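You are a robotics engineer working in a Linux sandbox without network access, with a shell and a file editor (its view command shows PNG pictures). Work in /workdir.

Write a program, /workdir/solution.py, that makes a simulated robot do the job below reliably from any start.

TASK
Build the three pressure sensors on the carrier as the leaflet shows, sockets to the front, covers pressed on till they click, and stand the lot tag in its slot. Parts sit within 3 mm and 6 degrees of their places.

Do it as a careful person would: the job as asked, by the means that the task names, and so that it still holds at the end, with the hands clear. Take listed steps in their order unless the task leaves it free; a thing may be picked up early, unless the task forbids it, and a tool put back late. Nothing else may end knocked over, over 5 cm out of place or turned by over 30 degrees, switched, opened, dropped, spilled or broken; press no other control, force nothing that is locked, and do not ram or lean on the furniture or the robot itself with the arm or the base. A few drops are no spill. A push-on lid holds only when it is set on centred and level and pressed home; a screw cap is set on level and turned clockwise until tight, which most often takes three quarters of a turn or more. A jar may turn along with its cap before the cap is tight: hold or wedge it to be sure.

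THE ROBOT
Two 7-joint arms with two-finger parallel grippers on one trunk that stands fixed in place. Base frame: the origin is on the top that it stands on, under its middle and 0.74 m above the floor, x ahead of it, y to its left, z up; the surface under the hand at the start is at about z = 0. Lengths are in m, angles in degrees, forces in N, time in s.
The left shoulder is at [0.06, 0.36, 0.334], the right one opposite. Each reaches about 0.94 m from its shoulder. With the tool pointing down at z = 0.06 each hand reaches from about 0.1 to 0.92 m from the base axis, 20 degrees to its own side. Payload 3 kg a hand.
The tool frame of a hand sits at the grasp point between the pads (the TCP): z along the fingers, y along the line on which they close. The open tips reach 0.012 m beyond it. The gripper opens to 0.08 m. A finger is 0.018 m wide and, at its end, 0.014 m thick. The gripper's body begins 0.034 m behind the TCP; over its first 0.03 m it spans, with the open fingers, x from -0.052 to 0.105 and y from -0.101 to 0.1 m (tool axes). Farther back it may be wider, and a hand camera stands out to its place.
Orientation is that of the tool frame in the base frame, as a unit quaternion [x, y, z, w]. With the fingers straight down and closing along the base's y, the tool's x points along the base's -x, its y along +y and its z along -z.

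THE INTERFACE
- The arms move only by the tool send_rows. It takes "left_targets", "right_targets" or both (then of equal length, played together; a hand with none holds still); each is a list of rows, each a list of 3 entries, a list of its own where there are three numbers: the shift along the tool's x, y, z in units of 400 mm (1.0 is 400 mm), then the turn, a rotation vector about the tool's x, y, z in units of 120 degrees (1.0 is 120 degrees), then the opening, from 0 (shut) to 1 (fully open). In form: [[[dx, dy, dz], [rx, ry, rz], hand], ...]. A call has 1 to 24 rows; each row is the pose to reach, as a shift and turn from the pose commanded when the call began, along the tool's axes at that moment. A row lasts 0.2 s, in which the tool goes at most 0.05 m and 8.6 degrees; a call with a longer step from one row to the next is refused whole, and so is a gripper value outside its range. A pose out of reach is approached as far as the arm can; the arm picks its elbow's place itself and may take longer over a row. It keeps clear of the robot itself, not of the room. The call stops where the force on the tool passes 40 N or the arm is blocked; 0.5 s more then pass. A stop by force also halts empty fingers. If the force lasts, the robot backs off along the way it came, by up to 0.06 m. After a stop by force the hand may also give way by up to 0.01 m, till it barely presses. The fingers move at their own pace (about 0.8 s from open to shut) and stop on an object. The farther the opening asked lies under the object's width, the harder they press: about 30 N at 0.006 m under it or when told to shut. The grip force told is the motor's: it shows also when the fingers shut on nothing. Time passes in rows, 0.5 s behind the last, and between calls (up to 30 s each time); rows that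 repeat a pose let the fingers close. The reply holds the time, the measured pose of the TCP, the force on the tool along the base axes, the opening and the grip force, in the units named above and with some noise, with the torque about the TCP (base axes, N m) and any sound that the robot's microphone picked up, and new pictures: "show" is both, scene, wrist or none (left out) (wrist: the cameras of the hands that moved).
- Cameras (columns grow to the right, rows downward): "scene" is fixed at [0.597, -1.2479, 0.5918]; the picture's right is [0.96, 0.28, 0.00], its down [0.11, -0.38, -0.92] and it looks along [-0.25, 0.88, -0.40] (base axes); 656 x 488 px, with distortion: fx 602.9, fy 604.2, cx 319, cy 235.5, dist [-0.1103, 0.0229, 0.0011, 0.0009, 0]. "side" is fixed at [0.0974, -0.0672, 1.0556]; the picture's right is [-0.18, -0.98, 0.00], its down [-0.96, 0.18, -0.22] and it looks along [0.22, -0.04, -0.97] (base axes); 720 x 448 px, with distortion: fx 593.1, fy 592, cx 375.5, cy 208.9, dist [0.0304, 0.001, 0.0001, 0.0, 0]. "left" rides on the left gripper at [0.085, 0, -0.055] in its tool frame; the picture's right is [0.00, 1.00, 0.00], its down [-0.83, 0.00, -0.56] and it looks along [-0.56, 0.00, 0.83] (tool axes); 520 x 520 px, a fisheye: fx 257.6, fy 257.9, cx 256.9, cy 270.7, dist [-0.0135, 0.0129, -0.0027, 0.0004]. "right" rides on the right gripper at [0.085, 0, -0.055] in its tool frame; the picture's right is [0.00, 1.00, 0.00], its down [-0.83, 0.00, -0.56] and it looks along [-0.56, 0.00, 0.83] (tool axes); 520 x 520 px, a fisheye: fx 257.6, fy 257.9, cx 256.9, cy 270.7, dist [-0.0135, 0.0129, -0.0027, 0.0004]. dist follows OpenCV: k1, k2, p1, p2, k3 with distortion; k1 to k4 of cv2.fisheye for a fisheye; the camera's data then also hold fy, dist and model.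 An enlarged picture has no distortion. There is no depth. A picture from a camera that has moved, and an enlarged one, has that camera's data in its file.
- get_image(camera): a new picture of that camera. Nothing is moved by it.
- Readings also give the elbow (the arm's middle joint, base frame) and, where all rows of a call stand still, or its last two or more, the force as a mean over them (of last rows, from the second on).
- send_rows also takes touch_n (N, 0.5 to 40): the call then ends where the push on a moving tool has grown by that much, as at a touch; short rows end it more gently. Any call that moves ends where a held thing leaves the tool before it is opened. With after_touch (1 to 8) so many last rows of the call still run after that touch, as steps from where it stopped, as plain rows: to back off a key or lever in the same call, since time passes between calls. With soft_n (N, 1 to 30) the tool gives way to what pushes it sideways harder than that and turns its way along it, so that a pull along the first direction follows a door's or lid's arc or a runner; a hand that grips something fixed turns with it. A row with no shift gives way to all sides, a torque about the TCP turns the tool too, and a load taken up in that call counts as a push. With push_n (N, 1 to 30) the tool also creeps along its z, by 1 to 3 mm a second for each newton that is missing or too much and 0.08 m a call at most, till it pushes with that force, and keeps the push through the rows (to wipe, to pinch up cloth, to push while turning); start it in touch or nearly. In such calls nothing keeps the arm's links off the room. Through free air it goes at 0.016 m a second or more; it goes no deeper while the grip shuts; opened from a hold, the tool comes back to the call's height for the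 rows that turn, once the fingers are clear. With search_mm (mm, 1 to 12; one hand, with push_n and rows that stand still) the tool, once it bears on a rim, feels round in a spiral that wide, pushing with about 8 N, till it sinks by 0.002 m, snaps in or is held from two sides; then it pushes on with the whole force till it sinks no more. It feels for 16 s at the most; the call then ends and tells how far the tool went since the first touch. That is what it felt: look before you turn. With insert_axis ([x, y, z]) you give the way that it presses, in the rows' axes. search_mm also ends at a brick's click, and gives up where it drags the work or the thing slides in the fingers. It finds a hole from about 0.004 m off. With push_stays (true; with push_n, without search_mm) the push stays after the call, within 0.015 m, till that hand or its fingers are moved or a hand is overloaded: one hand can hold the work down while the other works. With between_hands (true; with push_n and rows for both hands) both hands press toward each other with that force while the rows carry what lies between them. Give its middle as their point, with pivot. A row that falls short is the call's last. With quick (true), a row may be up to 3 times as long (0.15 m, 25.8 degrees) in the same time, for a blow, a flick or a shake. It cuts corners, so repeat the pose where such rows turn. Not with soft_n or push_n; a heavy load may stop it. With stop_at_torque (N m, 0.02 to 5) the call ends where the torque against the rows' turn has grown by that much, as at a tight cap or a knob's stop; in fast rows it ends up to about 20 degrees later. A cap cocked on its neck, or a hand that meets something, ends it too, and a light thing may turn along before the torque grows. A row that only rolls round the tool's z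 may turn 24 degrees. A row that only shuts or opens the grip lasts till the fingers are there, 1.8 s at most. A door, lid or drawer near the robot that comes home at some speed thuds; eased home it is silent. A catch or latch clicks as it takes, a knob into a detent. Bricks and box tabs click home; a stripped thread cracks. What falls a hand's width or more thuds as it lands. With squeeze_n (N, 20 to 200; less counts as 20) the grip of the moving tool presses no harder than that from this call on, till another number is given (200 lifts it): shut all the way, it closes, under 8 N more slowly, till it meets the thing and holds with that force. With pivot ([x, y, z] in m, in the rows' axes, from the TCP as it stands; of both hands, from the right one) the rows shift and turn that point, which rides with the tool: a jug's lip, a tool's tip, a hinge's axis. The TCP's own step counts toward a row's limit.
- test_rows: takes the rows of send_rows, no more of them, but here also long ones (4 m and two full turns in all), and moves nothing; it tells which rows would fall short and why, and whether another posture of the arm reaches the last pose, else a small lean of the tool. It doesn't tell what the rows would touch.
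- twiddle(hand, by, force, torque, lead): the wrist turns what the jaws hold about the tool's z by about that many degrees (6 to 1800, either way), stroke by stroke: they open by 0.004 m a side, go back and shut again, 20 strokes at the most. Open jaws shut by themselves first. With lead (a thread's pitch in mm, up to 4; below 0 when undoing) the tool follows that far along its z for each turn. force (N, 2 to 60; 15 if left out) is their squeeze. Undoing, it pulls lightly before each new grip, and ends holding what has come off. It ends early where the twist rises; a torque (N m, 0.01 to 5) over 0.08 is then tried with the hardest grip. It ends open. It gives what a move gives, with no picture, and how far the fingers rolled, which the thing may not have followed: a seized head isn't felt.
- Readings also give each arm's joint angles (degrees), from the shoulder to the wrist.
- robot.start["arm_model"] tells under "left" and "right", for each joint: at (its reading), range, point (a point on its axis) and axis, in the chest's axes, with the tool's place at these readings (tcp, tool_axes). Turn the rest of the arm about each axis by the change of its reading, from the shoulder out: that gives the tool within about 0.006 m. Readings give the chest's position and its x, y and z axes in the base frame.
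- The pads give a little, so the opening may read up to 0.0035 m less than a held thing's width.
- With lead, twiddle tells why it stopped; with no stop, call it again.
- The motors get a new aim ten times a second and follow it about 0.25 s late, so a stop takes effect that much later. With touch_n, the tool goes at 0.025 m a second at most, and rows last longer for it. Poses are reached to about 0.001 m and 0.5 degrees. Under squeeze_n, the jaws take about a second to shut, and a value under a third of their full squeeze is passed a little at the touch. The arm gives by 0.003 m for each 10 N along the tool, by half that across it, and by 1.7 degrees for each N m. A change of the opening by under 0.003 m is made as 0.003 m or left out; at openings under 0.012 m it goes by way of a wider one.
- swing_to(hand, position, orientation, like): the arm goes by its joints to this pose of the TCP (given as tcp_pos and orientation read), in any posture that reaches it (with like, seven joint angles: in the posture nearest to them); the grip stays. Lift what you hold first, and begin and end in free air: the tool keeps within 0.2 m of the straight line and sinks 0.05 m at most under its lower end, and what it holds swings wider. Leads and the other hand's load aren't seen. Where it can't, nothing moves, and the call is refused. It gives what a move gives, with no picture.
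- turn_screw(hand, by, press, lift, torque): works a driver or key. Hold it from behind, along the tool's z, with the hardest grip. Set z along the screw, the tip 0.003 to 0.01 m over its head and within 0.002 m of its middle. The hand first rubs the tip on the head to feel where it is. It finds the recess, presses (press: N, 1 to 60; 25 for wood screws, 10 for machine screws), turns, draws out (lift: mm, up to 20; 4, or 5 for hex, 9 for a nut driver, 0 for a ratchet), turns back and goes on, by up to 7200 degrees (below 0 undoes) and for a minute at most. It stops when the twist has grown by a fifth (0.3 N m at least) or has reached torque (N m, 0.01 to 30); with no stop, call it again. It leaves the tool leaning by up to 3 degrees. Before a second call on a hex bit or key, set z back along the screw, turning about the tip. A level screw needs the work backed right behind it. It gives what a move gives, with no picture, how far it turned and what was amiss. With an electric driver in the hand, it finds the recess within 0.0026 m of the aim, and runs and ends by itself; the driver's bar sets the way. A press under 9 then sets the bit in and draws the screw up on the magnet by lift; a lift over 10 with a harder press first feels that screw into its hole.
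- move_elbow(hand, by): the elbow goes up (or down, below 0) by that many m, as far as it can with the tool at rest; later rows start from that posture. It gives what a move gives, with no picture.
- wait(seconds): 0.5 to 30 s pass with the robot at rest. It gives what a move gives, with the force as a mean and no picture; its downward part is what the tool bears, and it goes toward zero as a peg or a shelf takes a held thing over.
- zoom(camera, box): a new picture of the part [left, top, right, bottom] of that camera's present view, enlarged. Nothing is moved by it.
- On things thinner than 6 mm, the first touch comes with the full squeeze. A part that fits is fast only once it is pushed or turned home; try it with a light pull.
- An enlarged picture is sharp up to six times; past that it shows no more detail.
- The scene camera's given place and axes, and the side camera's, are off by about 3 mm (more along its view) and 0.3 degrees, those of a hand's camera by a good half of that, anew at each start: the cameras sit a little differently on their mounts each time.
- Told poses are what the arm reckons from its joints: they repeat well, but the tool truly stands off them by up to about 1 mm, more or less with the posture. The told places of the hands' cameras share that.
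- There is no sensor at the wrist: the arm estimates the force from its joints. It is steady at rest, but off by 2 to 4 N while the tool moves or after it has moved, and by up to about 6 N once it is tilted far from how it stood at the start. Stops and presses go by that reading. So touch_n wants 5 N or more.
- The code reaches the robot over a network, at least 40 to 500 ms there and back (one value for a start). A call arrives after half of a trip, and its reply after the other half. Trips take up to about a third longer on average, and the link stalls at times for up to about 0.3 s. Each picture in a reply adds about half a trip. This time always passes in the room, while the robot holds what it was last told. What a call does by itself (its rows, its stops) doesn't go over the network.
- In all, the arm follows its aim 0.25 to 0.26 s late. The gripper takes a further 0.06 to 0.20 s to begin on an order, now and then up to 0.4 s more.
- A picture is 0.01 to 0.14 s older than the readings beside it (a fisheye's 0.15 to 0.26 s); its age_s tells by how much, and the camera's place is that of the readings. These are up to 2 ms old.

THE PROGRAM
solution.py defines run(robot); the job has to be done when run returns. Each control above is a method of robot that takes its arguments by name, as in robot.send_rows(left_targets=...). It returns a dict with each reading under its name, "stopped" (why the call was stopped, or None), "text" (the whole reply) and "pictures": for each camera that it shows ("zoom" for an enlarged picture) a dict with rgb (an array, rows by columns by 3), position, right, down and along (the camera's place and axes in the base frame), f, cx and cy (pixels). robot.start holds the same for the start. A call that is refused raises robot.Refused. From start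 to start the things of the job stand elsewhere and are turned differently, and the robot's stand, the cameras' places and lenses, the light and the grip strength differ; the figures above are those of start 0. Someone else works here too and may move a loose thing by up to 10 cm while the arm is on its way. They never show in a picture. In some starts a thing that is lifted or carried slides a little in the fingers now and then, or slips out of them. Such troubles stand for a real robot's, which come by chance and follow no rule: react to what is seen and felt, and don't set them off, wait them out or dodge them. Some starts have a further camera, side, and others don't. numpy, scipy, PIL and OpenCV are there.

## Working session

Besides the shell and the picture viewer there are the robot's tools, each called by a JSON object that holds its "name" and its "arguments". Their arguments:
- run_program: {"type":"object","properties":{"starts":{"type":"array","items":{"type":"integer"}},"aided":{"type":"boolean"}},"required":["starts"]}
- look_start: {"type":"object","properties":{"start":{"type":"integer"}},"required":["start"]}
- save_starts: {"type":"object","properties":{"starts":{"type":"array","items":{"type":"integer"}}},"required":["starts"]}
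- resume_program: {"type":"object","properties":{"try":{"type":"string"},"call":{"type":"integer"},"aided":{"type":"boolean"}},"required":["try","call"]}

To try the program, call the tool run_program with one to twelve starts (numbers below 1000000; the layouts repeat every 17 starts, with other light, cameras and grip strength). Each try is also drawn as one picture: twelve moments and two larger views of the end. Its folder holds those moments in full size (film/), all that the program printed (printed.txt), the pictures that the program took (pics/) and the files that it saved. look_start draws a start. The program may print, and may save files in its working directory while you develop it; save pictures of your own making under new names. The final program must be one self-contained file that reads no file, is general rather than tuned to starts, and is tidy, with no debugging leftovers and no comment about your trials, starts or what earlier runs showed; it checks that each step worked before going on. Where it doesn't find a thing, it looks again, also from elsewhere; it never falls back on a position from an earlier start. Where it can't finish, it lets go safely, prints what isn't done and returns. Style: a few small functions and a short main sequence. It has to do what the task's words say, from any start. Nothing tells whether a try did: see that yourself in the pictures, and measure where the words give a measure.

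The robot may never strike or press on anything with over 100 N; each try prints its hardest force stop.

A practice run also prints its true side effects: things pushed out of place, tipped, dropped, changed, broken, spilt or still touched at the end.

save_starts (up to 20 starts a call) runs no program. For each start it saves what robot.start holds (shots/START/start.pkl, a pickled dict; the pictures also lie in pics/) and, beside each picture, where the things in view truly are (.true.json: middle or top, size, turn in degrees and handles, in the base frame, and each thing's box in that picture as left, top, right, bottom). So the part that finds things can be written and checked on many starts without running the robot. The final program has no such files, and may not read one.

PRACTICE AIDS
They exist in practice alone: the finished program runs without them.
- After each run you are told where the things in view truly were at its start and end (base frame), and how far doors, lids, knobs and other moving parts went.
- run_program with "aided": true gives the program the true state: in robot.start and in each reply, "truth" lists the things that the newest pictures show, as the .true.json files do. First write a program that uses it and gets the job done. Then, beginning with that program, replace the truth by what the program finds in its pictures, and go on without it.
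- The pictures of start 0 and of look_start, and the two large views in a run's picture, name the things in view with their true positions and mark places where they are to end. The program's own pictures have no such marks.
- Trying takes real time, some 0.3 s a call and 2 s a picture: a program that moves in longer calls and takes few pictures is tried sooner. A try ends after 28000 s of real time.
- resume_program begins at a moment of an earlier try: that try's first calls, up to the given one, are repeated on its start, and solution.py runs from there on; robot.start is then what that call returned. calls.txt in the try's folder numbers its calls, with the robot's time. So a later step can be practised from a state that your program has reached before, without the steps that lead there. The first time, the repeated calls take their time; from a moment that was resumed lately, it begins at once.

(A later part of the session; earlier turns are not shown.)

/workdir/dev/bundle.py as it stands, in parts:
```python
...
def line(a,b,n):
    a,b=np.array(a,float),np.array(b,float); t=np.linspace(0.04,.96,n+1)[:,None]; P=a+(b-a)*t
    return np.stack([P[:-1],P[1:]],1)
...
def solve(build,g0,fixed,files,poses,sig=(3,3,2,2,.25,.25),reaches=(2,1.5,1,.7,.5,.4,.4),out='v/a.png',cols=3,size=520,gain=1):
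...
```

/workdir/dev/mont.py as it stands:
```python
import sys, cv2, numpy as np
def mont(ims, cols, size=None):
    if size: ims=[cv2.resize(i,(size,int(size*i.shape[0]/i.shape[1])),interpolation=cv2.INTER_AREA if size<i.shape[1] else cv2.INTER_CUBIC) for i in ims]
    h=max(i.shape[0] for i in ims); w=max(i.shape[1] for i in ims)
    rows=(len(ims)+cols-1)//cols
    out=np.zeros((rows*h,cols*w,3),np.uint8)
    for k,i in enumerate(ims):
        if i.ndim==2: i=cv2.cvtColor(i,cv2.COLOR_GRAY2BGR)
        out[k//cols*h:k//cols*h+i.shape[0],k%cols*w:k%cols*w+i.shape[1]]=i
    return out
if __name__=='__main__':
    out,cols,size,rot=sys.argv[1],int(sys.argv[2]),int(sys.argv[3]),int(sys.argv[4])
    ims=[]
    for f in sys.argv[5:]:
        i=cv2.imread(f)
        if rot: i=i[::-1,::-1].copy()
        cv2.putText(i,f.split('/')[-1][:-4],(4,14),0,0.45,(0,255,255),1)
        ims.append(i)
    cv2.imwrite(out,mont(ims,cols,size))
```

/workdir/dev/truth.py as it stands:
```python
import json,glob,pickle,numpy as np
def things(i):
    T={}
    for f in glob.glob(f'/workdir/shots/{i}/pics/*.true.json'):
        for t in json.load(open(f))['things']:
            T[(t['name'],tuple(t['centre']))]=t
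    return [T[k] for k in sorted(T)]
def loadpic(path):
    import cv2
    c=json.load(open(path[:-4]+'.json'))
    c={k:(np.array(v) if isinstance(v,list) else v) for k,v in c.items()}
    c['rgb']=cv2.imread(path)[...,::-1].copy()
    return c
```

{"name": "run_program", "arguments": {"starts": [17,18,19,20,21,22,23,24,25], "aided": true}}

```text
start 17: the program ran to its end; ended at 14 s after 12 calls; force stops 0; side effects: none; picture: runs/008_start17/film.png
truly, at the start (base frame, m): lot tag middle [0.478, -0.402, 0.027], turned -89.0 degrees; white sensor housing middle [0.271, 0.202, 0.014], turned -97.0 degrees; pressure cell middle [0.329, -0.336, 0.01], turned -89.0 degrees; red sensor board middle [0.413, -0.478, 0.02], turned -89.0 degrees; black sensor housing middle [0.161, 0.237, 0.014], turned -118.0 degrees; pressure cell middle [0.33, -0.406, 0.01], turned -89.0 degrees; green sensor board middle [0.409, -0.33, 0.02], turned -89.0 degrees; blue sensor housing middle [0.149, 0.034, 0.014], turned -105.0 degrees; pressure cell middle [0.332, -0.476, 0.01], turned -89.0 degrees; yellow sensor board middle [0.411, -0.404, 0.02], turned -89.0 degrees; white sensor cover middle [0.404, 0.28, 0.005], turned -90.0 degrees; black sensor cover middle [0.306, 0.088, 0.005], turned -89.0 degrees; blue sensor cover middle [0.388, 0.182, 0.005], turned -92.0 degrees; leaflet middle [0.638, -0.168, 0.133], turned -89.0 degrees; sensor parts holder middle [0.388, -0.404, 0.008], turned -89.0 degrees
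truly, at the end (base frame, m): lot tag middle [0.478, -0.402, 0.027], turned -89.0 degrees; white sensor housing middle [0.271, 0.202, 0.014], turned -97.0 degrees; pressure cell middle [0.329, -0.336, 0.01], turned -89.0 degrees; red sensor board middle [0.413, -0.478, 0.02], turned -89.0 degrees; black sensor housing middle [0.161, 0.237, 0.014], turned -118.0 degrees; pressure cell middle [0.33, -0.406, 0.01], turned -89.0 degrees; green sensor board middle [0.409, -0.33, 0.02], turned -89.0 degrees; blue sensor housing middle [0.149, 0.034, 0.014], turned -105.0 degrees; pressure cell middle [0.332, -0.476, 0.01], turned -89.0 degrees; yellow sensor board middle [0.411, -0.404, 0.02], turned -89.0 degrees; white sensor cover middle [0.404, 0.28, 0.005], turned -90.0 degrees; black sensor cover middle [0.306, 0.088, 0.005], turned -89.0 degrees; blue sensor cover middle [0.388, 0.182, 0.005], turned -92.0 degrees; sensor parts holder middle [0.388, -0.404, 0.008], turned -89.0 degrees; leaflet middle [0.638, -0.168, 0.133], turned -89.0 degrees

start 18: the program ran to its end; ended at 17 s after 12 calls; force stops 0; side effects: none; picture: runs/008_start18/film.png
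truly, at the start (base frame, m): lot tag middle [0.42, -0.268, 0.027], turned -87.0 degrees; white sensor housing middle [0.271, 0.34, 0.014], turned -99.0 degrees; pressure cell middle [0.268, -0.207, 0.01], turned -87.0 degrees; red sensor board middle [0.357, -0.346, 0.02], turned -87.0 degrees; black sensor housing middle [0.209, 0.456, 0.014], turned -56.0 degrees; pressure cell middle [0.272, -0.277, 0.01], turned -87.0 degrees; green sensor board middle [0.348, -0.198, 0.02], turned -87.0 degrees; blue sensor housing middle [0.193, 0.242, 0.014], turned -70.0 degrees; pressure cell middle [0.276, -0.347, 0.01], turned -87.0 degrees; yellow sensor board middle [0.353, -0.272, 0.02], turned -87.0 degrees; white sensor cover middle [0.446, 0.443, 0.005], turned -71.0 degrees; black sensor cover middle [0.375, 0.249, 0.005], turned -57.0 degrees; blue sensor cover middle [0.384, 0.35, 0.005], turned -87.0 degrees; leaflet middle [0.571, 0.156, 0.133], turned -94.0 degrees; sensor parts holder middle [0.33, -0.274, 0.008], turned -87.0 degrees
truly, at the end (base frame, m): lot tag middle [0.42, -0.268, 0.027], turned -87.0 degrees; white sensor housing middle [0.271, 0.34, 0.014], turned -99.0 degrees; pressure cell middle [0.268, -0.207, 0.01], turned -87.0 degrees; red sensor board middle [0.357, -0.346, 0.02], turned -87.0 degrees; black sensor housing middle [0.209, 0.456, 0.014], turned -56.0 degrees; pressure cell middle [0.272, -0.277, 0.01], turned -87.0 degrees; green sensor board middle [0.348, -0.198, 0.02], turned -87.0 degrees; blue sensor housing middle [0.193, 0.242, 0.014], turned -70.0 degrees; pressure cell middle [0.276, -0.347, 0.01], turned -87.0 degrees; yellow sensor board middle [0.353, -0.272, 0.02], turned -87.0 degrees; white sensor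 cover middle [0.446, 0.443, 0.005], turned -71.0 degrees; black sensor cover middle [0.375, 0.249, 0.005], turned -57.0 degrees; blue sensor cover middle [0.384, 0.35, 0.005], turned -87.0 degrees; sensor parts holder middle [0.33, -0.274, 0.008], turned -87.0 degrees; leaflet middle [0.571, 0.156, 0.133], turned -94.0 degrees

start 19: the program ran to its end; ended at 16 s after 12 calls; force stops 0; side effects: none; picture: runs/008_start19/film.png
truly, at the start (base frame, m): lot tag middle [0.341, -0.326, 0.027], turned -89.0 degrees; white sensor housing middle [0.211, 0.295, 0.014], turned -100.0 degrees; pressure cell middle [0.192, -0.258, 0.01], turned -89.0 degrees; red sensor board middle [0.275, -0.401, 0.02], turned -89.0 degrees; black sensor housing middle [0.212, 0.382, 0.014], turned -115.0 degrees; pressure cell middle [0.193, -0.328, 0.01], turned -89.0 degrees; green sensor board middle [0.273, -0.253, 0.02], turned -89.0 degrees; blue sensor housing middle [0.201, 0.206, 0.014], turned -116.0 degrees; pressure cell middle [0.194, -0.398, 0.01], turned -89.0 degrees; yellow sensor board middle [0.274, -0.327, 0.02], turned -89.0 degrees; white sensor cover middle [0.516, 0.383, 0.005], turned -94.0 degrees; black sensor cover middle [0.407, 0.154, 0.005], turned -82.0 degrees; blue sensor cover middle [0.4, 0.257, 0.005], turned -115.0 degrees; leaflet middle [0.588, 0.029, 0.133], turned -88.0 degrees; sensor parts holder middle [0.251, -0.327, 0.008], turned -89.0 degrees
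truly, at the end (base frame, m): lot tag middle [0.341, -0.326, 0.027], turned -89.0 degrees; white sensor housing middle [0.211, 0.295, 0.014], turned -100.0 degrees; pressure cell middle [0.192, -0.258, 0.01], turned -89.0 degrees; red sensor board middle [0.275, -0.401, 0.02], turned -89.0 degrees; black sensor housing middle [0.212, 0.382, 0.014], turned -115.0 degrees; pressure cell middle [0.193, -0.328, 0.01], turned -89.0 degrees; green sensor board middle [0.273, -0.253, 0.02], turned -89.0 degrees; blue sensor housing middle [0.201, 0.206, 0.014], turned -116.0 degrees; pressure cell middle [0.194, -0.398, 0.01], turned -89.0 degrees; yellow sensor board middle [0.274, -0.327, 0.02], turned -89.0 degrees; white sensor cover middle [0.516, 0.383, 0.005], turned -94.0 degrees; black sensor cover middle [0.407, 0.154, 0.005], turned -82.0 degrees; blue sensor cover middle [0.4, 0.257, 0.005], turned -115.0 degrees; sensor parts holder middle [0.251, -0.327, 0.008], turned -89.0 degrees; leaflet middle [0.588, 0.029, 0.133], turned -88.0 degrees

start 20: the program ran to its end; ended at 13 s after 12 calls; force stops 0; side effects: none; picture: runs/008_start20/film.png
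truly, at the start (base frame, m): lot tag middle [0.386, -0.313, 0.027], turned -72.0 degrees; white sensor housing middle [0.173, 0.252, 0.014], turned -90.0 degrees; pressure cell middle [0.223, -0.293, 0.01], turned -72.0 degrees; red sensor board middle [0.345, -0.404, 0.02], turned -72.0 degrees; black sensor housing middle [0.26, 0.402, 0.014], turned -115.0 degrees; pressure cell middle [0.245, -0.36, 0.01], turned -72.0 degrees; green sensor board middle [0.299, -0.264, 0.02], turned -72.0 degrees; blue sensor housing middle [0.297, 0.223, 0.014], turned -81.0 degrees; pressure cell middle [0.267, -0.426, 0.01], turned -72.0 degrees; yellow sensor board middle [0.322, -0.334, 0.02], turned -72.0 degrees; white sensor cover middle [0.468, 0.39, 0.005], turned -93.0 degrees; black sensor cover middle [0.403, 0.184, 0.005], turned -90.0 degrees; blue sensor cover middle [0.483, 0.287, 0.005], turned -98.0 degrees; leaflet middle [0.558, 0.002, 0.133], turned -90.0 degrees; sensor parts holder middle [0.3, -0.341, 0.008], turned -72.0 degrees
truly, at the end (base frame, m): lot tag middle [0.386, -0.313, 0.027], turned -72.0 degrees; white sensor housing middle [0.173, 0.252, 0.014], turned -90.0 degrees; pressure cell middle [0.223, -0.293, 0.01], turned -72.0 degrees; red sensor board middle [0.345, -0.404, 0.02], turned -72.0 degrees; black sensor housing middle [0.26, 0.402, 0.014], turned -115.0 degrees; pressure cell middle [0.245, -0.36, 0.01], turned -72.0 degrees; green sensor board middle [0.299, -0.264, 0.02], turned -72.0 degrees; blue sensor housing middle [0.297, 0.223, 0.014], turned -81.0 degrees; pressure cell middle [0.267, -0.426, 0.01], turned -72.0 degrees; yellow sensor board middle [0.322, -0.334, 0.02], turned -72.0 degrees; white sensor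 cover middle [0.468, 0.39, 0.005], turned -93.0 degrees; black sensor cover middle [0.403, 0.184, 0.005], turned -90.0 degrees; blue sensor cover middle [0.483, 0.287, 0.005], turned -98.0 degrees; sensor parts holder middle [0.3, -0.341, 0.008], turned -72.0 degrees; leaflet middle [0.558, 0.002, 0.133], turned -90.0 degrees

start 21: the program ran to its end; ended at 14 s after 12 calls; force stops 0; side effects: none; picture: runs/008_start21/film.png
truly, at the start (base frame, m): lot tag middle [0.344, -0.337, 0.027], turned -86.0 degrees; white sensor housing middle [0.173, 0.226, 0.014], turned -94.0 degrees; pressure cell middle [0.192, -0.277, 0.01], turned -86.0 degrees; red sensor board middle [0.282, -0.415, 0.02], turned -86.0 degrees; black sensor housing middle [0.256, 0.395, 0.014], turned -124.0 degrees; pressure cell middle [0.197, -0.347, 0.01], turned -86.0 degrees; green sensor board middle [0.272, -0.267, 0.02], turned -86.0 degrees; blue sensor housing middle [0.139, 0.119, 0.014], turned -60.0 degrees; pressure cell middle [0.201, -0.416, 0.01], turned -86.0 degrees; yellow sensor board middle [0.277, -0.341, 0.02], turned -86.0 degrees; white sensor cover middle [0.509, 0.303, 0.005], turned -70.0 degrees; black sensor cover middle [0.419, 0.163, 0.005], turned -61.0 degrees; blue sensor cover middle [0.402, 0.327, 0.005], turned -58.0 degrees; leaflet middle [0.629, -0.037, 0.133], turned -93.0 degrees; sensor parts holder middle [0.254, -0.343, 0.008], turned -86.0 degrees
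truly, at the end (base frame, m): lot tag middle [0.344, -0.337, 0.027], turned -86.0 degrees; white sensor housing middle [0.173, 0.226, 0.014], turned -94.0 degrees; pressure cell middle [0.192, -0.277, 0.01], turned -86.0 degrees; red sensor board middle [0.282, -0.415, 0.02], turned -86.0 degrees; black sensor housing middle [0.256, 0.395, 0.014], turned -124.0 degrees; pressure cell middle [0.197, -0.347, 0.01], turned -86.0 degrees; green sensor board middle [0.272, -0.267, 0.02], turned -86.0 degrees; blue sensor housing middle [0.139, 0.119, 0.014], turned -60.0 degrees; pressure cell middle [0.201, -0.416, 0.01], turned -86.0 degrees; yellow sensor board middle [0.277, -0.341, 0.02], turned -86.0 degrees; white sensor cover middle [0.509, 0.303, 0.005], turned -70.0 degrees; black sensor cover middle [0.419, 0.163, 0.005], turned -61.0 degrees; blue sensor cover middle [0.402, 0.327, 0.005], turned -58.0 degrees; sensor parts holder middle [0.254, -0.343, 0.008], turned -86.0 degrees; leaflet middle [0.629, -0.037, 0.133], turned -93.0 degrees

start 22: the program ran to its end; ended at 16 s after 12 calls; force stops 0; side effects: none; picture: runs/008_start22/film.png
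truly, at the start (base frame, m): lot tag middle [0.443, -0.402, 0.027], turned -70.0 degrees; white sensor housing middle [0.161, 0.21, 0.014], turned -103.0 degrees; pressure cell middle [0.28, -0.386, 0.01], turned -70.0 degrees; red sensor board middle [0.405, -0.494, 0.02], turned -70.0 degrees; black sensor housing middle [0.282, 0.274, 0.014], turned -127.0 degrees; pressure cell middle [0.304, -0.451, 0.01], turned -70.0 degrees; green sensor board middle [0.355, -0.354, 0.02], turned -70.0 degrees; blue sensor housing middle [0.152, 0.001, 0.014], turned -76.0 degrees; pressure cell middle [0.328, -0.517, 0.01], turned -70.0 degrees; yellow sensor board middle [0.38, -0.424, 0.02], turned -70.0 degrees; white sensor cover middle [0.496, 0.228, 0.005], turned -77.0 degrees; black sensor cover middle [0.324, 0.109, 0.005], turned -83.0 degrees; blue sensor cover middle [0.384, 0.185, 0.005], turned -89.0 degrees; leaflet middle [0.642, -0.091, 0.133], turned -89.0 degrees; sensor parts holder middle [0.359, -0.432, 0.008], turned -70.0 degrees
truly, at the end (base frame, m): lot tag middle [0.443, -0.402, 0.027], turned -70.0 degrees; white sensor housing middle [0.161, 0.21, 0.014], turned -103.0 degrees; pressure cell middle [0.28, -0.386, 0.01], turned -70.0 degrees; red sensor board middle [0.405, -0.494, 0.02], turned -70.0 degrees; black sensor housing middle [0.282, 0.274, 0.014], turned -127.0 degrees; pressure cell middle [0.304, -0.451, 0.01], turned -70.0 degrees; green sensor board middle [0.355, -0.354, 0.02], turned -70.0 degrees; blue sensor housing middle [0.152, 0.001, 0.014], turned -76.0 degrees; pressure cell middle [0.328, -0.517, 0.01], turned -70.0 degrees; yellow sensor board middle [0.38, -0.424, 0.02], turned -70.0 degrees; white sensor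 cover middle [0.496, 0.228, 0.005], turned -77.0 degrees; black sensor cover middle [0.324, 0.109, 0.005], turned -83.0 degrees; blue sensor cover middle [0.384, 0.185, 0.005], turned -89.0 degrees; sensor parts holder middle [0.359, -0.432, 0.008], turned -70.0 degrees; leaflet middle [0.642, -0.091, 0.133], turned -89.0 degrees

start 23: the program ran to its end; ended at 14 s after 12 calls; force stops 0; side effects: none; picture: runs/008_start23/film.png
truly, at the start (base frame, m): lot tag middle [0.347, -0.393, 0.027], turned -104.0 degrees; white sensor housing middle [0.25, 0.311, 0.014], turned -77.0 degrees; pressure cell middle [0.219, -0.29, 0.01], turned -104.0 degrees; red sensor board middle [0.264, -0.449, 0.02], turned -104.0 degrees; black sensor housing middle [0.206, 0.42, 0.014], turned -88.0 degrees; pressure cell middle [0.203, -0.358, 0.01], turned -104.0 degrees; green sensor board middle [0.299, -0.305, 0.02], turned -104.0 degrees; blue sensor housing middle [0.243, 0.207, 0.014], turned -101.0 degrees; pressure cell middle [0.186, -0.426, 0.01], turned -104.0 degrees; yellow sensor board middle [0.282, -0.377, 0.02], turned -104.0 degrees; white sensor cover middle [0.369, 0.439, 0.005], turned -105.0 degrees; black sensor cover middle [0.411, 0.168, 0.005], turned -116.0 degrees; blue sensor cover middle [0.479, 0.306, 0.005], turned -80.0 degrees; leaflet middle [0.574, -0.119, 0.133], turned -93.0 degrees; sensor parts holder middle [0.259, -0.371, 0.008], turned -104.0 degrees
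truly, at the end (base frame, m): lot tag middle [0.347, -0.393, 0.027], turned -104.0 degrees; white sensor housing middle [0.25, 0.311, 0.014], turned -77.0 degrees; pressure cell middle [0.219, -0.29, 0.01], turned -104.0 degrees; red sensor board middle [0.264, -0.449, 0.02], turned -104.0 degrees; black sensor housing middle [0.206, 0.42, 0.014], turned -88.0 degrees; pressure cell middle [0.203, -0.358, 0.01], turned -104.0 degrees; green sensor board middle [0.299, -0.305, 0.02], turned -104.0 degrees; blue sensor housing middle [0.243, 0.207, 0.014], turned -101.0 degrees; pressure cell middle [0.186, -0.426, 0.01], turned -104.0 degrees; yellow sensor board middle [0.282, -0.377, 0.02], turned -104.0 degrees; white sensor cover middle [0.369, 0.439, 0.005], turned -105.0 degrees; black sensor cover middle [0.411, 0.168, 0.005], turned -116.0 degrees; blue sensor cover middle [0.479, 0.306, 0.005], turned -80.0 degrees; sensor parts holder middle [0.259, -0.371, 0.008], turned -104.0 degrees; leaflet middle [0.574, -0.119, 0.133], turned -93.0 degrees

start 24: the program ran to its end; ended at 15 s after 12 calls; force stops 0; side effects: none; picture: runs/008_start24/film.png
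truly, at the start (base frame, m): lot tag middle [0.388, -0.307, 0.027], turned -112.0 degrees; white sensor housing middle [0.19, 0.405, 0.014], turned -102.0 degrees; pressure cell middle [0.276, -0.188, 0.01], turned -112.0 degrees; red sensor board middle [0.299, -0.351, 0.02], turned -112.0 degrees; black sensor housing middle [0.184, 0.53, 0.014], turned -81.0 degrees; pressure cell middle [0.251, -0.253, 0.01], turned -112.0 degrees; green sensor board middle [0.353, -0.214, 0.02], turned -112.0 degrees; blue sensor housing middle [0.276, 0.301, 0.014], turned -71.0 degrees; pressure cell middle [0.225, -0.318, 0.01], turned -112.0 degrees; yellow sensor board middle [0.326, -0.282, 0.02], turned -112.0 degrees; white sensor cover middle [0.322, 0.527, 0.005], turned -67.0 degrees; black sensor cover middle [0.38, 0.311, 0.005], turned -91.0 degrees; blue sensor cover middle [0.32, 0.434, 0.005], turned -96.0 degrees; leaflet middle [0.583, 0.201, 0.133], turned -94.0 degrees; sensor parts holder middle [0.305, -0.274, 0.008], turned -112.0 degrees
truly, at the end (base frame, m): lot tag middle [0.388, -0.307, 0.027], turned -112.0 degrees; white sensor housing middle [0.19, 0.405, 0.014], turned -102.0 degrees; pressure cell middle [0.276, -0.188, 0.01], turned -112.0 degrees; red sensor board middle [0.299, -0.351, 0.02], turned -112.0 degrees; black sensor housing middle [0.184, 0.53, 0.014], turned -81.0 degrees; pressure cell middle [0.251, -0.253, 0.01], turned -112.0 degrees; green sensor board middle [0.353, -0.214, 0.02], turned -112.0 degrees; blue sensor housing middle [0.276, 0.301, 0.014], turned -71.0 degrees; pressure cell middle [0.225, -0.318, 0.01], turned -112.0 degrees; yellow sensor board middle [0.326, -0.282, 0.02], turned -112.0 degrees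; white sensor cover middle [0.322, 0.527, 0.005], turned -67.0 degrees; black sensor cover middle [0.38, 0.311, 0.005], turned -91.0 degrees; blue sensor cover middle [0.32, 0.434, 0.005], turned -96.0 degrees; sensor parts holder middle [0.305, -0.274, 0.008], turned -112.0 degrees; leaflet middle [0.583, 0.201, 0.133], turned -94.0 degrees

start 25: the program ran to its end; ended at 13 s after 12 calls; force stops 0; side effects: none; picture: runs/008_start25/film.png
truly, at the start (base frame, m): lot tag middle [0.427, -0.314, 0.027], turned -81.0 degrees; white sensor housing middle [0.261, 0.297, 0.014], turned -102.0 degrees; pressure cell middle [0.27, -0.268, 0.01], turned -81.0 degrees; red sensor board middle [0.372, -0.398, 0.02], turned -81.0 degrees; black sensor housing middle [0.206, 0.402, 0.014], turned -117.0 degrees; pressure cell middle [0.28, -0.337, 0.01], turned -81.0 degrees; green sensor board middle [0.349, -0.251, 0.02], turned -81.0 degrees; blue sensor housing middle [0.285, 0.192, 0.014], turned -94.0 degrees; pressure cell middle [0.291, -0.406, 0.01], turned -81.0 degrees; yellow sensor board middle [0.36, -0.324, 0.02], turned -81.0 degrees; white sensor cover middle [0.334, 0.435, 0.005], turned -71.0 degrees; black sensor cover middle [0.394, 0.205, 0.005], turned -78.0 degrees; blue sensor cover middle [0.431, 0.289, 0.005], turned -80.0 degrees; leaflet middle [0.605, 0.092, 0.133], turned -96.0 degrees; sensor parts holder middle [0.338, -0.328, 0.008], turned -81.0 degrees
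truly, at the end (base frame, m): lot tag middle [0.427, -0.314, 0.027], turned -81.0 degrees; white sensor housing middle [0.261, 0.297, 0.014], turned -102.0 degrees; pressure cell middle [0.27, -0.268, 0.01], turned -81.0 degrees; red sensor board middle [0.372, -0.398, 0.02], turned -81.0 degrees; black sensor housing middle [0.206, 0.402, 0.014], turned -117.0 degrees; pressure cell middle [0.28, -0.337, 0.01], turned -81.0 degrees; green sensor board middle [0.349, -0.251, 0.02], turned -81.0 degrees; blue sensor housing middle [0.285, 0.192, 0.014], turned -94.0 degrees; pressure cell middle [0.291, -0.406, 0.01], turned -81.0 degrees; yellow sensor board middle [0.36, -0.324, 0.02], turned -81.0 degrees; white sensor cover middle [0.334, 0.435, 0.005], turned -71.0 degrees; black sensor cover middle [0.394, 0.205, 0.005], turned -78.0 degrees; blue sensor cover middle [0.431, 0.289, 0.005], turned -80.0 degrees; sensor parts holder middle [0.338, -0.328, 0.008], turned -81.0 degrees; leaflet middle [0.605, 0.092, 0.133], turned -96.0 degrees
```

```bash
cd /workdir; python3 dev/mont.py v/a.png 3 460 1 runs/008_start{19,22,24}/pics/0{04,08,12,11}_{left,right}.png 2>/dev/null || ls runs/008_start19/pics; F=$(for s in 19 22 24; do ls runs/008_start$s/pics/*.png | grep -v 000_; done); python3 dev/mont.py v/a.png 3 460 1 $F
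```

```text
000_left.json
000_left.png
000_right.json
000_right.png
000_scene.json
000_scene.png
000_side.json
000_side.png
006_right.json
006_right.png
011_left.json
011_left.png
014_left.json
014_left.png
```

View /workdir/v/a.png

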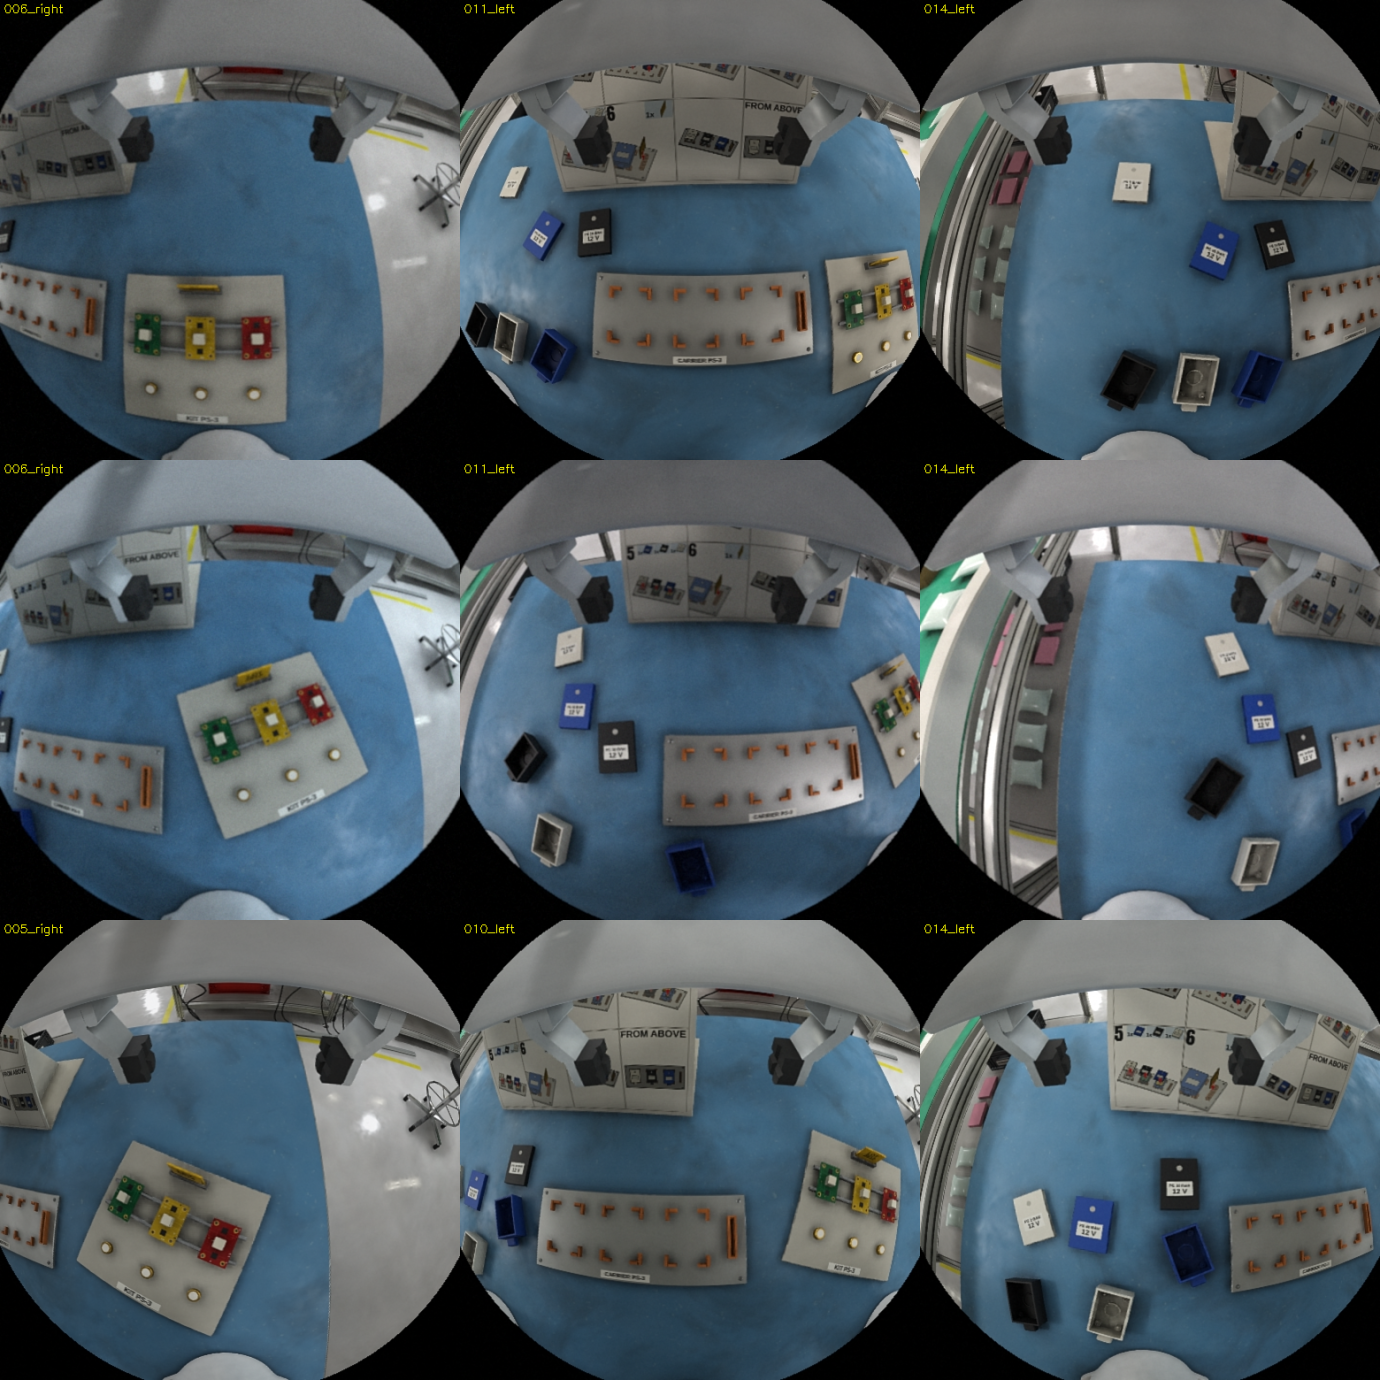

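```bash
cd /workdir; cat > dev/p1_shapes.py <<'EOF'
"""Builds the three pressure sensors on the carrier and stands the lot tag in its slot.

Lengths are in mm, angles in degrees, poses are 4 x 4 matrices. A thing's frame lies in the middle
of its foot, with x to the back, y to the left and z up. Things are found by laying their outlines
over the pictures of the hand cameras.
"""
from itertools import product

import cv2
import numpy as np
from numpy.linalg import inv, norm
from scipy.spatial import ConvexHull
from scipy.spatial.transform import Rotation

# ---------------------------------------------------------------- geometry


def pose(x=0, y=0, z=0, yaw=0, pitch=0, roll=0):
    T = np.eye(4)
    T[:3, :3] = Rotation.from_euler("ZYX", [yaw, pitch, roll], degrees=True).as_matrix()
    T[:3, 3] = x, y, z
    return T


def carry(T, points):
    return points @ T[:3, :3].T + T[:3, 3]


def turn_between(A, B):
    """The rotation vector from A to B, in A's axes."""
    return Rotation.from_matrix(A[:3, :3].T @ B[:3, :3]).as_rotvec(degrees=True)


def grid(reach, step):
    ticks = np.arange(-reach, reach + step / 2, step)
    return np.array([(x, y, 0) for x, y in product(ticks, ticks)])


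def oblong(x0, x1, y0, y1, z):
    return np.array([(x0, y0, z), (x1, y0, z), (x1, y1, z), (x0, y1, z)], float)


def circle(radius, z, x=0, y=0, n=16):
    a = np.arange(n) * 2 * np.pi / n
    radius *= 1 + (np.pi / n) ** 2 / 2
    return np.stack([x + radius * np.cos(a), y + radius * np.sin(a), z + 0 * a], 1)


def block(x0, x1, y0, y1, z0, z1, chamfer=0.0):
    return np.vstack([oblong(x0 + i, x1 - i, y0 + j, y1 - j, z)
                      for i, j, k in chamfer * (1 - np.eye(3)) for z in (z0 + k, z1 - k)])


def stack(x0, x1, y0, y1, *levels):
    """The corners of an oblong body, given as (inset, height) of its levels."""
    return np.vstack([oblong(x0 + i, x1 - i, y0 + i, y1 - i, z) for i, z in levels])


def pieces(a, b, length):
    ends = np.linspace(a, b, 2 + int(norm(b - a) / length))
    return list(zip(ends, ends[1:]))


class Shape:
    """Convex bodies, with closed lines marked on them. Walls stand for a body that is hollow."""

    def __init__(self, bodies, marks=(), walls=None, piece=9.3):
        edges, faces = [], []
        for body in bodies:
            hull = ConvexHull(body)
            for (i, k), j in np.ndenumerate(hull.neighbors):
                a, b = body[np.delete(hull.simplices[i], k)]
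                if i < j and norm(b - a) > 1.7 and not np.allclose(*hull.equations[[i, j]], atol=1e-3):
                    edges += pieces(a, b, piece)
                    faces += [hull.equations[[i, j]]] * (len(edges) - len(faces))
        for mark in marks:
            edges += [p for a, b in zip(mark, np.roll(mark, 1, 0)) for p in pieces(a, b, piece)]
        faces += [[(0, 0, 0, 1), (0, 0, 0, -1)]] * (len(edges) - len(faces))
        self.edges, self.faces = np.array(edges), np.array(faces)
        self.solids = [np.unique(ConvexHull(b).equations.round(5), axis=0) for b in walls or bodies]
        self.corners = np.vstack(bodies)
        self.middle = (bodies[0].min(0) + bodies[0].max(0)) / 2
        self.radius = norm(self.corners - self.middle, axis=1).max()

    def hides(self, T, points, eye):
        points, eye = carry(inv(T), points), carry(inv(T), eye)
        hidden = np.zeros(len(points), bool)
        for planes in self.solids:
            a, b = (p @ planes[:, :3].T + planes[:, 3] + 0.15 for p in (points, eye))
            crossing = a / (a - b + 1e-9)
            enter = np.where(a > 0, np.where(b > 0, 2, crossing), 0).max(1)
            hidden |= enter < np.where((a <= 0) & (b > 0), crossing, 1).min(1)
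        return hidden

    def outline(self, T, eye, others=()):
        """The pieces of its silhouette and of its marks that neither it nor the others hide."""
        facing = self.faces @ np.append(carry(inv(T), eye), 1) > 0
        edges = carry(T, self.edges[facing[:, 0] != facing[:, 1]])
        for shape, place in [(self, T), *others]:
            near_ends = 0.6 * edges + 0.4 * edges.mean(1, keepdims=True)
            edges = edges[~shape.hides(place, near_ends.reshape(-1, 3), eye).reshape(-1, 2).any(1)]
        return edges

    def gap(self, T, points):
        """How near the points come to it; below 0 inside."""
        points = carry(inv(T), points)
        return min((points @ planes[:, :3].T + planes[:, 3]).max(1).min() for planes in self.solids)


def gap(a, A, b, B):
    return min(a.gap(A, carry(B, b.edges.reshape(-1, 3))), b.gap(B, carry(A, a.edges.reshape(-1, 3))))


def mirrored(body):
    return [body * (i, j, 1) for i, j in product((1, -1), (1, -1))]


PLATE, NESTS, SLOT = 8, (90, 0, -90), -149
BRACKET = [np.vstack([block(23.5, 39.5, 24.5, 29.5, PLATE, 12.8), oblong(23.5, 39.5, 26, 29.5, 15)]),
           np.vstack([block(34.5, 39.5, 13.5, 24.5, PLATE, 12.8), oblong(36, 39.5, 13.5, 24.5, 15)])]
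CARRIER = Shape([stack(-67, 60, -170, 144, (0, 0), (0, PLATE - 1), (1, PLATE)),
                 block(-29, 29, SLOT - 6, SLOT + 6, PLATE, 18)]
                + [b + (0, y, 0) for leg in BRACKET for b in mirrored(leg) for y in NESTS], piece=17)
SOCKET = block(-48, -32, -10, 10, 8, 19.6, 1.5)
HOUSING = Shape([stack(-34, 34, -24, 24, (1, 0), (0, 1), (0, 27), (1, 28)), SOCKET],
                [oblong(-31, 31, -21, 21, 28), circle(11.8, 7)],
                [SOCKET, block(-33, 33, -23, 23, 0, 3), block(-34, -31, -23, 23, 1, 27)]
                + mirrored(block(-33, 33, 21, 23, 0, 28))[:2] + mirrored(block(31, 33, -23, 23, 0, 28))[::2])
COVER = Shape([stack(-37.3, 37.3, -27.3, 27.3, (0, 0), (0, 9), (1, 10))],
              [oblong(-18, 2, -18, 18, 10), circle(4, 10, x=22, n=8)])
BOARD = Shape([block(-29.5, 29.5, -19.5, 19.5, 0, 1.6), block(-7, 7, -7, 7, 0.6, 13.6, 1)],
              mirrored(circle(2, 1.6, 24, 14, n=6)))
CELL = Shape([np.vstack([circle(7.9, 0), circle(9, 1.1), circle(9, 7.9), circle(7.9, 9)])], [circle(6.2, 9)])
TAG = Shape([block(-1.5, 1.5, -25, 25, 0, 42, 0.6)])
LEAFLET = Shape([np.vstack([block(0, 193, -210, 210, 0, 3), oblong(132, 138, -210, 210, 265)])], piece=20)
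FINGER = Shape([block(-9, 9, 0, 14, -9, 12), np.vstack([oblong(-9, 9, 5, 14, -9), block(-10.5, 10.5, 12, 26, -37, -26)])])
PALM = Shape([np.vstack([oblong(-22, 22, -100, 100, -35), block(-32, 32, -102, 102, -100, -55)]),
              block(-50, 50, -50, 50, -300, -100)], piece=15)
CAMERA = Shape([block(65, 105, -20, 20, -78, -40)])
EOF
cat > dev/p2_vision.py <<'EOF'


# ---------------------------------------------------------------- vision

TABLE_BLUE = np.array([72, 113, 150])
TABLE_GRID = grid(660, 4) + (360, 0, 0)


class View:
    """One picture of a hand camera, with the (shape, pose) pairs that stand in its way."""

    def __init__(self, picture, offset, screens):
        self.camera, self.screens = picture, screens
        self.eye = 1000 * picture["position"] + offset
        self.axes = np.array([picture[k] for k in ("right", "down", "along")])
        self.rgb = cv2.GaussianBlur(picture["rgb"].astype(np.float32), (0, 0), 0.7)

    def project(self, points):
        c, p = self.camera, (points - self.eye) @ self.axes.T
        scale = 1 / np.maximum(p[..., 2], 1e-3)
        if c.get("model") == "fisheye":
            side = np.hypot(p[..., 0], p[..., 1]) + 1e-9
            angle = np.arctan2(side, p[..., 2])
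            scale = np.where(angle < 1.08, angle * np.polyval([*c["dist"][::-1], 1], angle ** 2), 9) / side
        return p[..., :2] * scale[..., None] * (c["f"], c.get("fy", c["f"])) + (c["cx"], c["cy"])

    def shows(self, points):
        uv = self.project(points)
        return ((uv > 3) & (uv < np.array(self.rgb.shape[1::-1]) - 4)).all(-1)

    def colours(self, points):
        uv = self.project(points).astype(np.float32).reshape(len(points), -1, 2)
        return cv2.remap(self.rgb, uv, None, cv2.INTER_LINEAR, borderMode=cv2.BORDER_REPLICATE).reshape(points.shape)

    def pixel(self, point):
        return norm(point - self.eye) / self.camera["f"]

    def outline(self, shape, T, others=()):
        """The pieces of outline in sight, and for each the direction across it and the line of sight."""
        edges = shape.outline(T, self.eye, [*self.screens, *others])
        edges = edges[self.shows(edges).all(1)]
        across = np.cross(edges[:, 0] - self.eye, edges[:, 1] - self.eye)
        return edges, across / norm(across, axis=1, keepdims=True)

    def nearest_edges(self, edges, across, reach):
        """How far across each piece an edge of the picture lies, and how strong that is."""
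        step = max(0.7 * self.pixel(edges.mean((0, 1))), reach / 8)
        ticks = np.arange(-int(2 * reach / step) - 3, int(2 * reach / step) + 4) * step
        along = np.linspace(edges[:, 0], edges[:, 1], 9, axis=1)[:, 1:-1]
        profile = self.colours(along[:, :, None] + ticks[:, None] * across[:, None, None]).mean(1)
        slope = norm(profile[:, 2:] - profile[:, :-2], axis=2)
        before, here, after = slope[:, :-2], slope[:, 1:-1], slope[:, 2:]
        strength = here * (here >= np.maximum(before, after)) / (profile[:, 2:-2].mean(2) + 25)
        best = np.arange(len(edges)), (strength * np.exp(-(ticks[2:-2] / reach) ** 2 / 2)).argmax(1)
        fine = (before - after)[best] / np.minimum((before - 2 * here + after)[best], -1e-6) / 2
        return ticks[2:-2][best[1]] + step * fine.clip(-0.5, 0.5), strength[best]


def fit(view, shape, T, slack, others=(), reach=2.5, axes=np.eye(3)):
    """The pose near T that lays the outline on the picture's edges, and the share of it that then lies on one.

    slack is how far it may shift along and turn about the axes.
    """
    start = carry(T, shape.middle)
    finest, moved = max(0.45, 1.2 * view.pixel(start)), np.zeros(6)
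    for reach in np.geomspace(max(reach, finest), finest, 5).tolist() + [finest]:
        edges, across = view.outline(shape, T, others)
        if len(edges) < 6:
            return T, 0.0
        off, strength = view.nearest_edges(edges, across, reach)
        middle = carry(T, shape.middle)
        J = np.hstack([across @ axes, np.radians(np.cross(edges.mean(1) - middle, across)) @ axes])
        prior, step = np.diag(1 / np.square(slack)), np.zeros(6)
        for spread in (1, 0.6, 0.4, 0.4):
            weight = strength / (strength + 0.15) / ((off - J @ step) ** 2 + (spread * reach) ** 2)
            step = np.linalg.solve(J.T * weight @ J + prior, J.T * weight @ off - prior @ moved)
        motion = np.eye(4)
        motion[:3, :3] = Rotation.from_rotvec(axes @ step[3:], degrees=True).as_matrix()
        motion[:3, 3] = middle + axes @ step[:3] - motion[:3, :3] @ middle
        T, moved = motion @ T, moved + step
    return T, np.mean(np.exp(-((off - J @ step) / finest * 1.5) ** 2) * np.minimum(1, strength / 0.1))


def hunt(view, shape, poses, shifts, step, slack, others=(), axes=np.eye(3)):
    """Tries each of the poses at each of the shifts, and fits the best few."""
    trials = []
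    for T in poses:
        edges, across = view.outline(shape, T)
        if len(edges) >= 6:
            points, side = edges.mean(1) + shifts[:, None], across * max(0.7 * step, view.pixel(T[:3, 3]))
            a, b = view.colours(points + side), view.colours(points - side)
            change = norm(a - b, axis=2) / ((a + b).mean(2) / 2 + 25)
            score = (change / (change + 0.4)).mean(1)
            trials.append((score.max(), pose(*shifts[score.argmax()]) @ T))
    trials.sort(key=lambda trial: -trial[0])
    fits = [fit(view, shape, T, slack, others, 1.2 * step, axes) for _, T in trials[:4]]
    return max(fits, key=lambda f: f[1], default=(poses[0], 0.0))
EOF
cat > dev/off.py <<'EOF'
import sys; sys.path.insert(0,'/workdir/dev')
from truth import *
from mont import mont
import time
exec(open('/workdir/dev/p1_shapes.py').read()+open('/workdir/dev/p2_vision.py').read())
np.set_printoptions(suppress=True,precision=2,linewidth=200)
CAM_R=np.array([[0,1,0],[-0.8268,0,-0.5626],[-0.5626,0,0.8268]])
def tool_of(pic):
    A=np.array([pic[k] for k in ('right','down','along')]); R=A.T@CAM_R
    T=np.eye(4); T[:3,:3]=R; T[:3,3]=pic['position']*1000-R@(85,0,-55); return T
def hand_at(T,w): return [(PALM,T),(FINGER,T@pose(y=w/2)),(FINGER,T@pose(y=-w/2,yaw=180))]
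def view_of(path,w=80):
    p=loadpic(path); return View(p,0,hand_at(tool_of(p),w))
SH={'housing':HOUSING,'cover':COVER,'board':BOARD,'cell':CELL,'tag':TAG,'leaflet':LEAFLET}
def true_pose(t):
    k=t['name'].split()[-1]; c=np.array(t['centre'])*1000
    return pose(c[0],c[1],t['foot_top_z'][0]*1000,t['yaw']+90)@pose({'housing':7,'leaflet':-96.5}.get(k,0))
def draw(view,items,scale=2,gain=1.2):
    im=cv2.resize((255*(view.camera['rgb'][...,::-1]/255.)**(1/gain)).astype(np.uint8),None,fx=scale,fy=scale,interpolation=cv2.INTER_CUBIC)
    for sh,T,*col in items:
        E=sh.outline(T,view.eye,[] if sh in (PALM,FINGER) else view.screens); E=E[view.shows(E).all(1)]
        for a,b in ((view.project(E)+.5)*scale-.5)*16:
            cv2.line(im,tuple((a*.85+b*.15).astype(int)),tuple((a*.15+b*.85).astype(int)),col[0] if col else (0,255,0),1,cv2.LINE_AA,4)
    return im[::-1,::-1].copy()
def ypr(T): return np.r_[T[:3,3],Rotation.from_matrix(T[:3,:3]).as_euler('ZYX',degrees=True)]
def surveys(s): 
    d=sorted(glob.glob(f'/workdir/runs/008_start{s}'))[0]
    return [view_of(f) for f in sorted(glob.glob(d+'/pics/*.png')) if '000_' not in f]
EOF
cat > dev/t1.py <<'EOF'
from off import *
import collections
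D=collections.defaultdict(list)
for s in range(17,26):
    V=surveys(s); tabs=[]
    for v in V:
        P=TABLE_GRID[norm(TABLE_GRID[:,:2]-v.eye[:2],axis=1)<250]; P=P[v.shows(P)]; c=v.colours(P)
        b=(c[:,2]-c[:,0])/(c.sum(1)+30); lo,hi=np.percentile(b,[60,90]); v.table=np.median(c[(b>lo)&(b<hi)],0); tabs.append(v.table.round())
    print(s,*tabs)
    for t in things(s%17):
        k=t['name'].split()[-1]
        if k in ('holder','leaflet'): continue
        T=true_pose(t); v=min(V,key=lambda v:abs(v.eye[1]-T[1,3])); sh=SH[k]
        T2,q=fit(v,sh,T,(10,10,3,.1,.1,10),reach=3)
        E,_=v.outline(sh,T2); P=E.mean(1)*.85+.15*carry(T2,sh.middle)
        c=v.colours(P)/v.table*TABLE_BLUE
        D[t['name']].append(np.r_[np.median(c,0),q,ypr(T2)[:3]-ypr(T)[:3]])
for k,a in D.items():
    a=np.array(a); hsv=cv2.cvtColor(a[None,:,:3].astype(np.float32),cv2.COLOR_RGB2HSV)[0]
    print(f'{k:22}','H',np.sort(hsv[:,0])[[0,len(a)//2,-1]].round(),'S',np.sort(hsv[:,1])[[0,len(a)//2,-1]],'V',np.sort(hsv[:,2])[[0,len(a)//2,-1]].round(),'q',np.sort(a[:,3])[[0,len(a)//2]],'err',np.abs(a[:,4:]).max(0).round(1))
v=view_of('/workdir/runs/006_start0/pics/030_zoom.png'); v2=surveys(24)[1]
lf=[t for t in things(7) if t['name']=='leaflet'][0]
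v3=view_of('/workdir/runs/006_start0/pics/048_zoom.png'); v4=view_of('/workdir/runs/006_start0/pics/052_zoom.png'); v3.screens=v4.screens=[]
D0=pose(pitch=180)
cv2.imwrite('/workdir/v/a.png',mont([draw(v2,v2.screens+[(LEAFLET,true_pose(lf))]),draw(v3,hand_at(pose(330,-151,200)@D0,18)+[(CAMERA,pose(330,-151,200)@D0)]),draw(v4,hand_at(pose(330,-151,200,90)@D0,18))],3,600))
EOF
cd dev; python3 t1.py
```

```text
17 [ 52.  80. 103.] [ 62.  94. 118.] [ 91. 139. 172.]
18 [ 70. 101. 123.] [46. 70. 89.] [ 61.  91. 117.]
19 [ 57.  88. 113.] [49. 75. 93.] [ 56.  85. 106.]
20 [ 88. 125. 147.] [ 56.  86. 104.] [ 76. 116. 139.]
21 [ 80. 120. 150.] [ 60.  93. 116.] [ 83. 125. 154.]
22 [ 55.  91. 121.] [ 53.  82. 106.] [ 70. 107. 136.]
23 [ 75. 112. 143.] [ 70. 100. 127.] [ 84. 123. 155.]
24 [ 61.  94. 117.] [46. 72. 89.] [ 54.  84. 105.]
25 [ 69. 104. 127.] [ 62.  92. 112.] [ 67. 101. 122.]
black sensor cover     H [213. 222. 229.] S [0.07 0.09 0.15] V [39. 52. 71.] q [0.87 0.94] err [4.7 2.3 1.9]
black sensor housing   H [210. 221. 237.] S [0.06 0.12 0.33] V [16. 24. 29.] q [0.57 0.71] err [5.1 2.3 5.7]
blue sensor cover      H [223. 224. 225.] S [0.69 0.74 0.76] V [136. 167. 197.] q [0.82 0.88] err [6.  1.7 1.5]
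blue sensor housing    H [222. 225. 227.] S [0.76 0.81 0.82] V [53. 61. 69.] q [0.63 0.73] err [4.6 2.4 3.3]
green sensor board     H [ 86.  94. 108.] S [0.34 0.38 0.42] V [77. 90. 97.] q [0.63 0.68] err [2.3 2.3 1.7]
lot tag                H [41. 44. 50.] S [0.4  0.67 0.71] V [ 76. 121. 142.] q [0.45 0.59] err [2.6 4.7 3. ]
pressure cell          H [38. 42. 48.] S [0.05 0.18 0.39] V [122. 147. 218.] q [0.54 0.75] err [3.4 2.8 1.4]
red sensor board       H [ 6. 15. 17.] S [0.5  0.62 0.67] V [116. 134. 154.] q [0.58 0.69] err [3.1 2.  2. ]
white sensor cover     H [ 49. 200. 239.] S [0.01 0.02 0.07] V [192. 236. 279.] q [0.57 0.64] err [7.1 5.5 9.8]
white sensor housing   H [ 36.  53. 247.] S [0.01 0.04 0.06] V [106. 112. 125.] q [0.72 0.77] err [4.4 2.  3.1]
yellow sensor board    H [46. 46. 48.] S [0.73 0.75 0.76] V [135. 153. 171.] q [0.79 0.9 ] err [2.7 2.  3.3]
```

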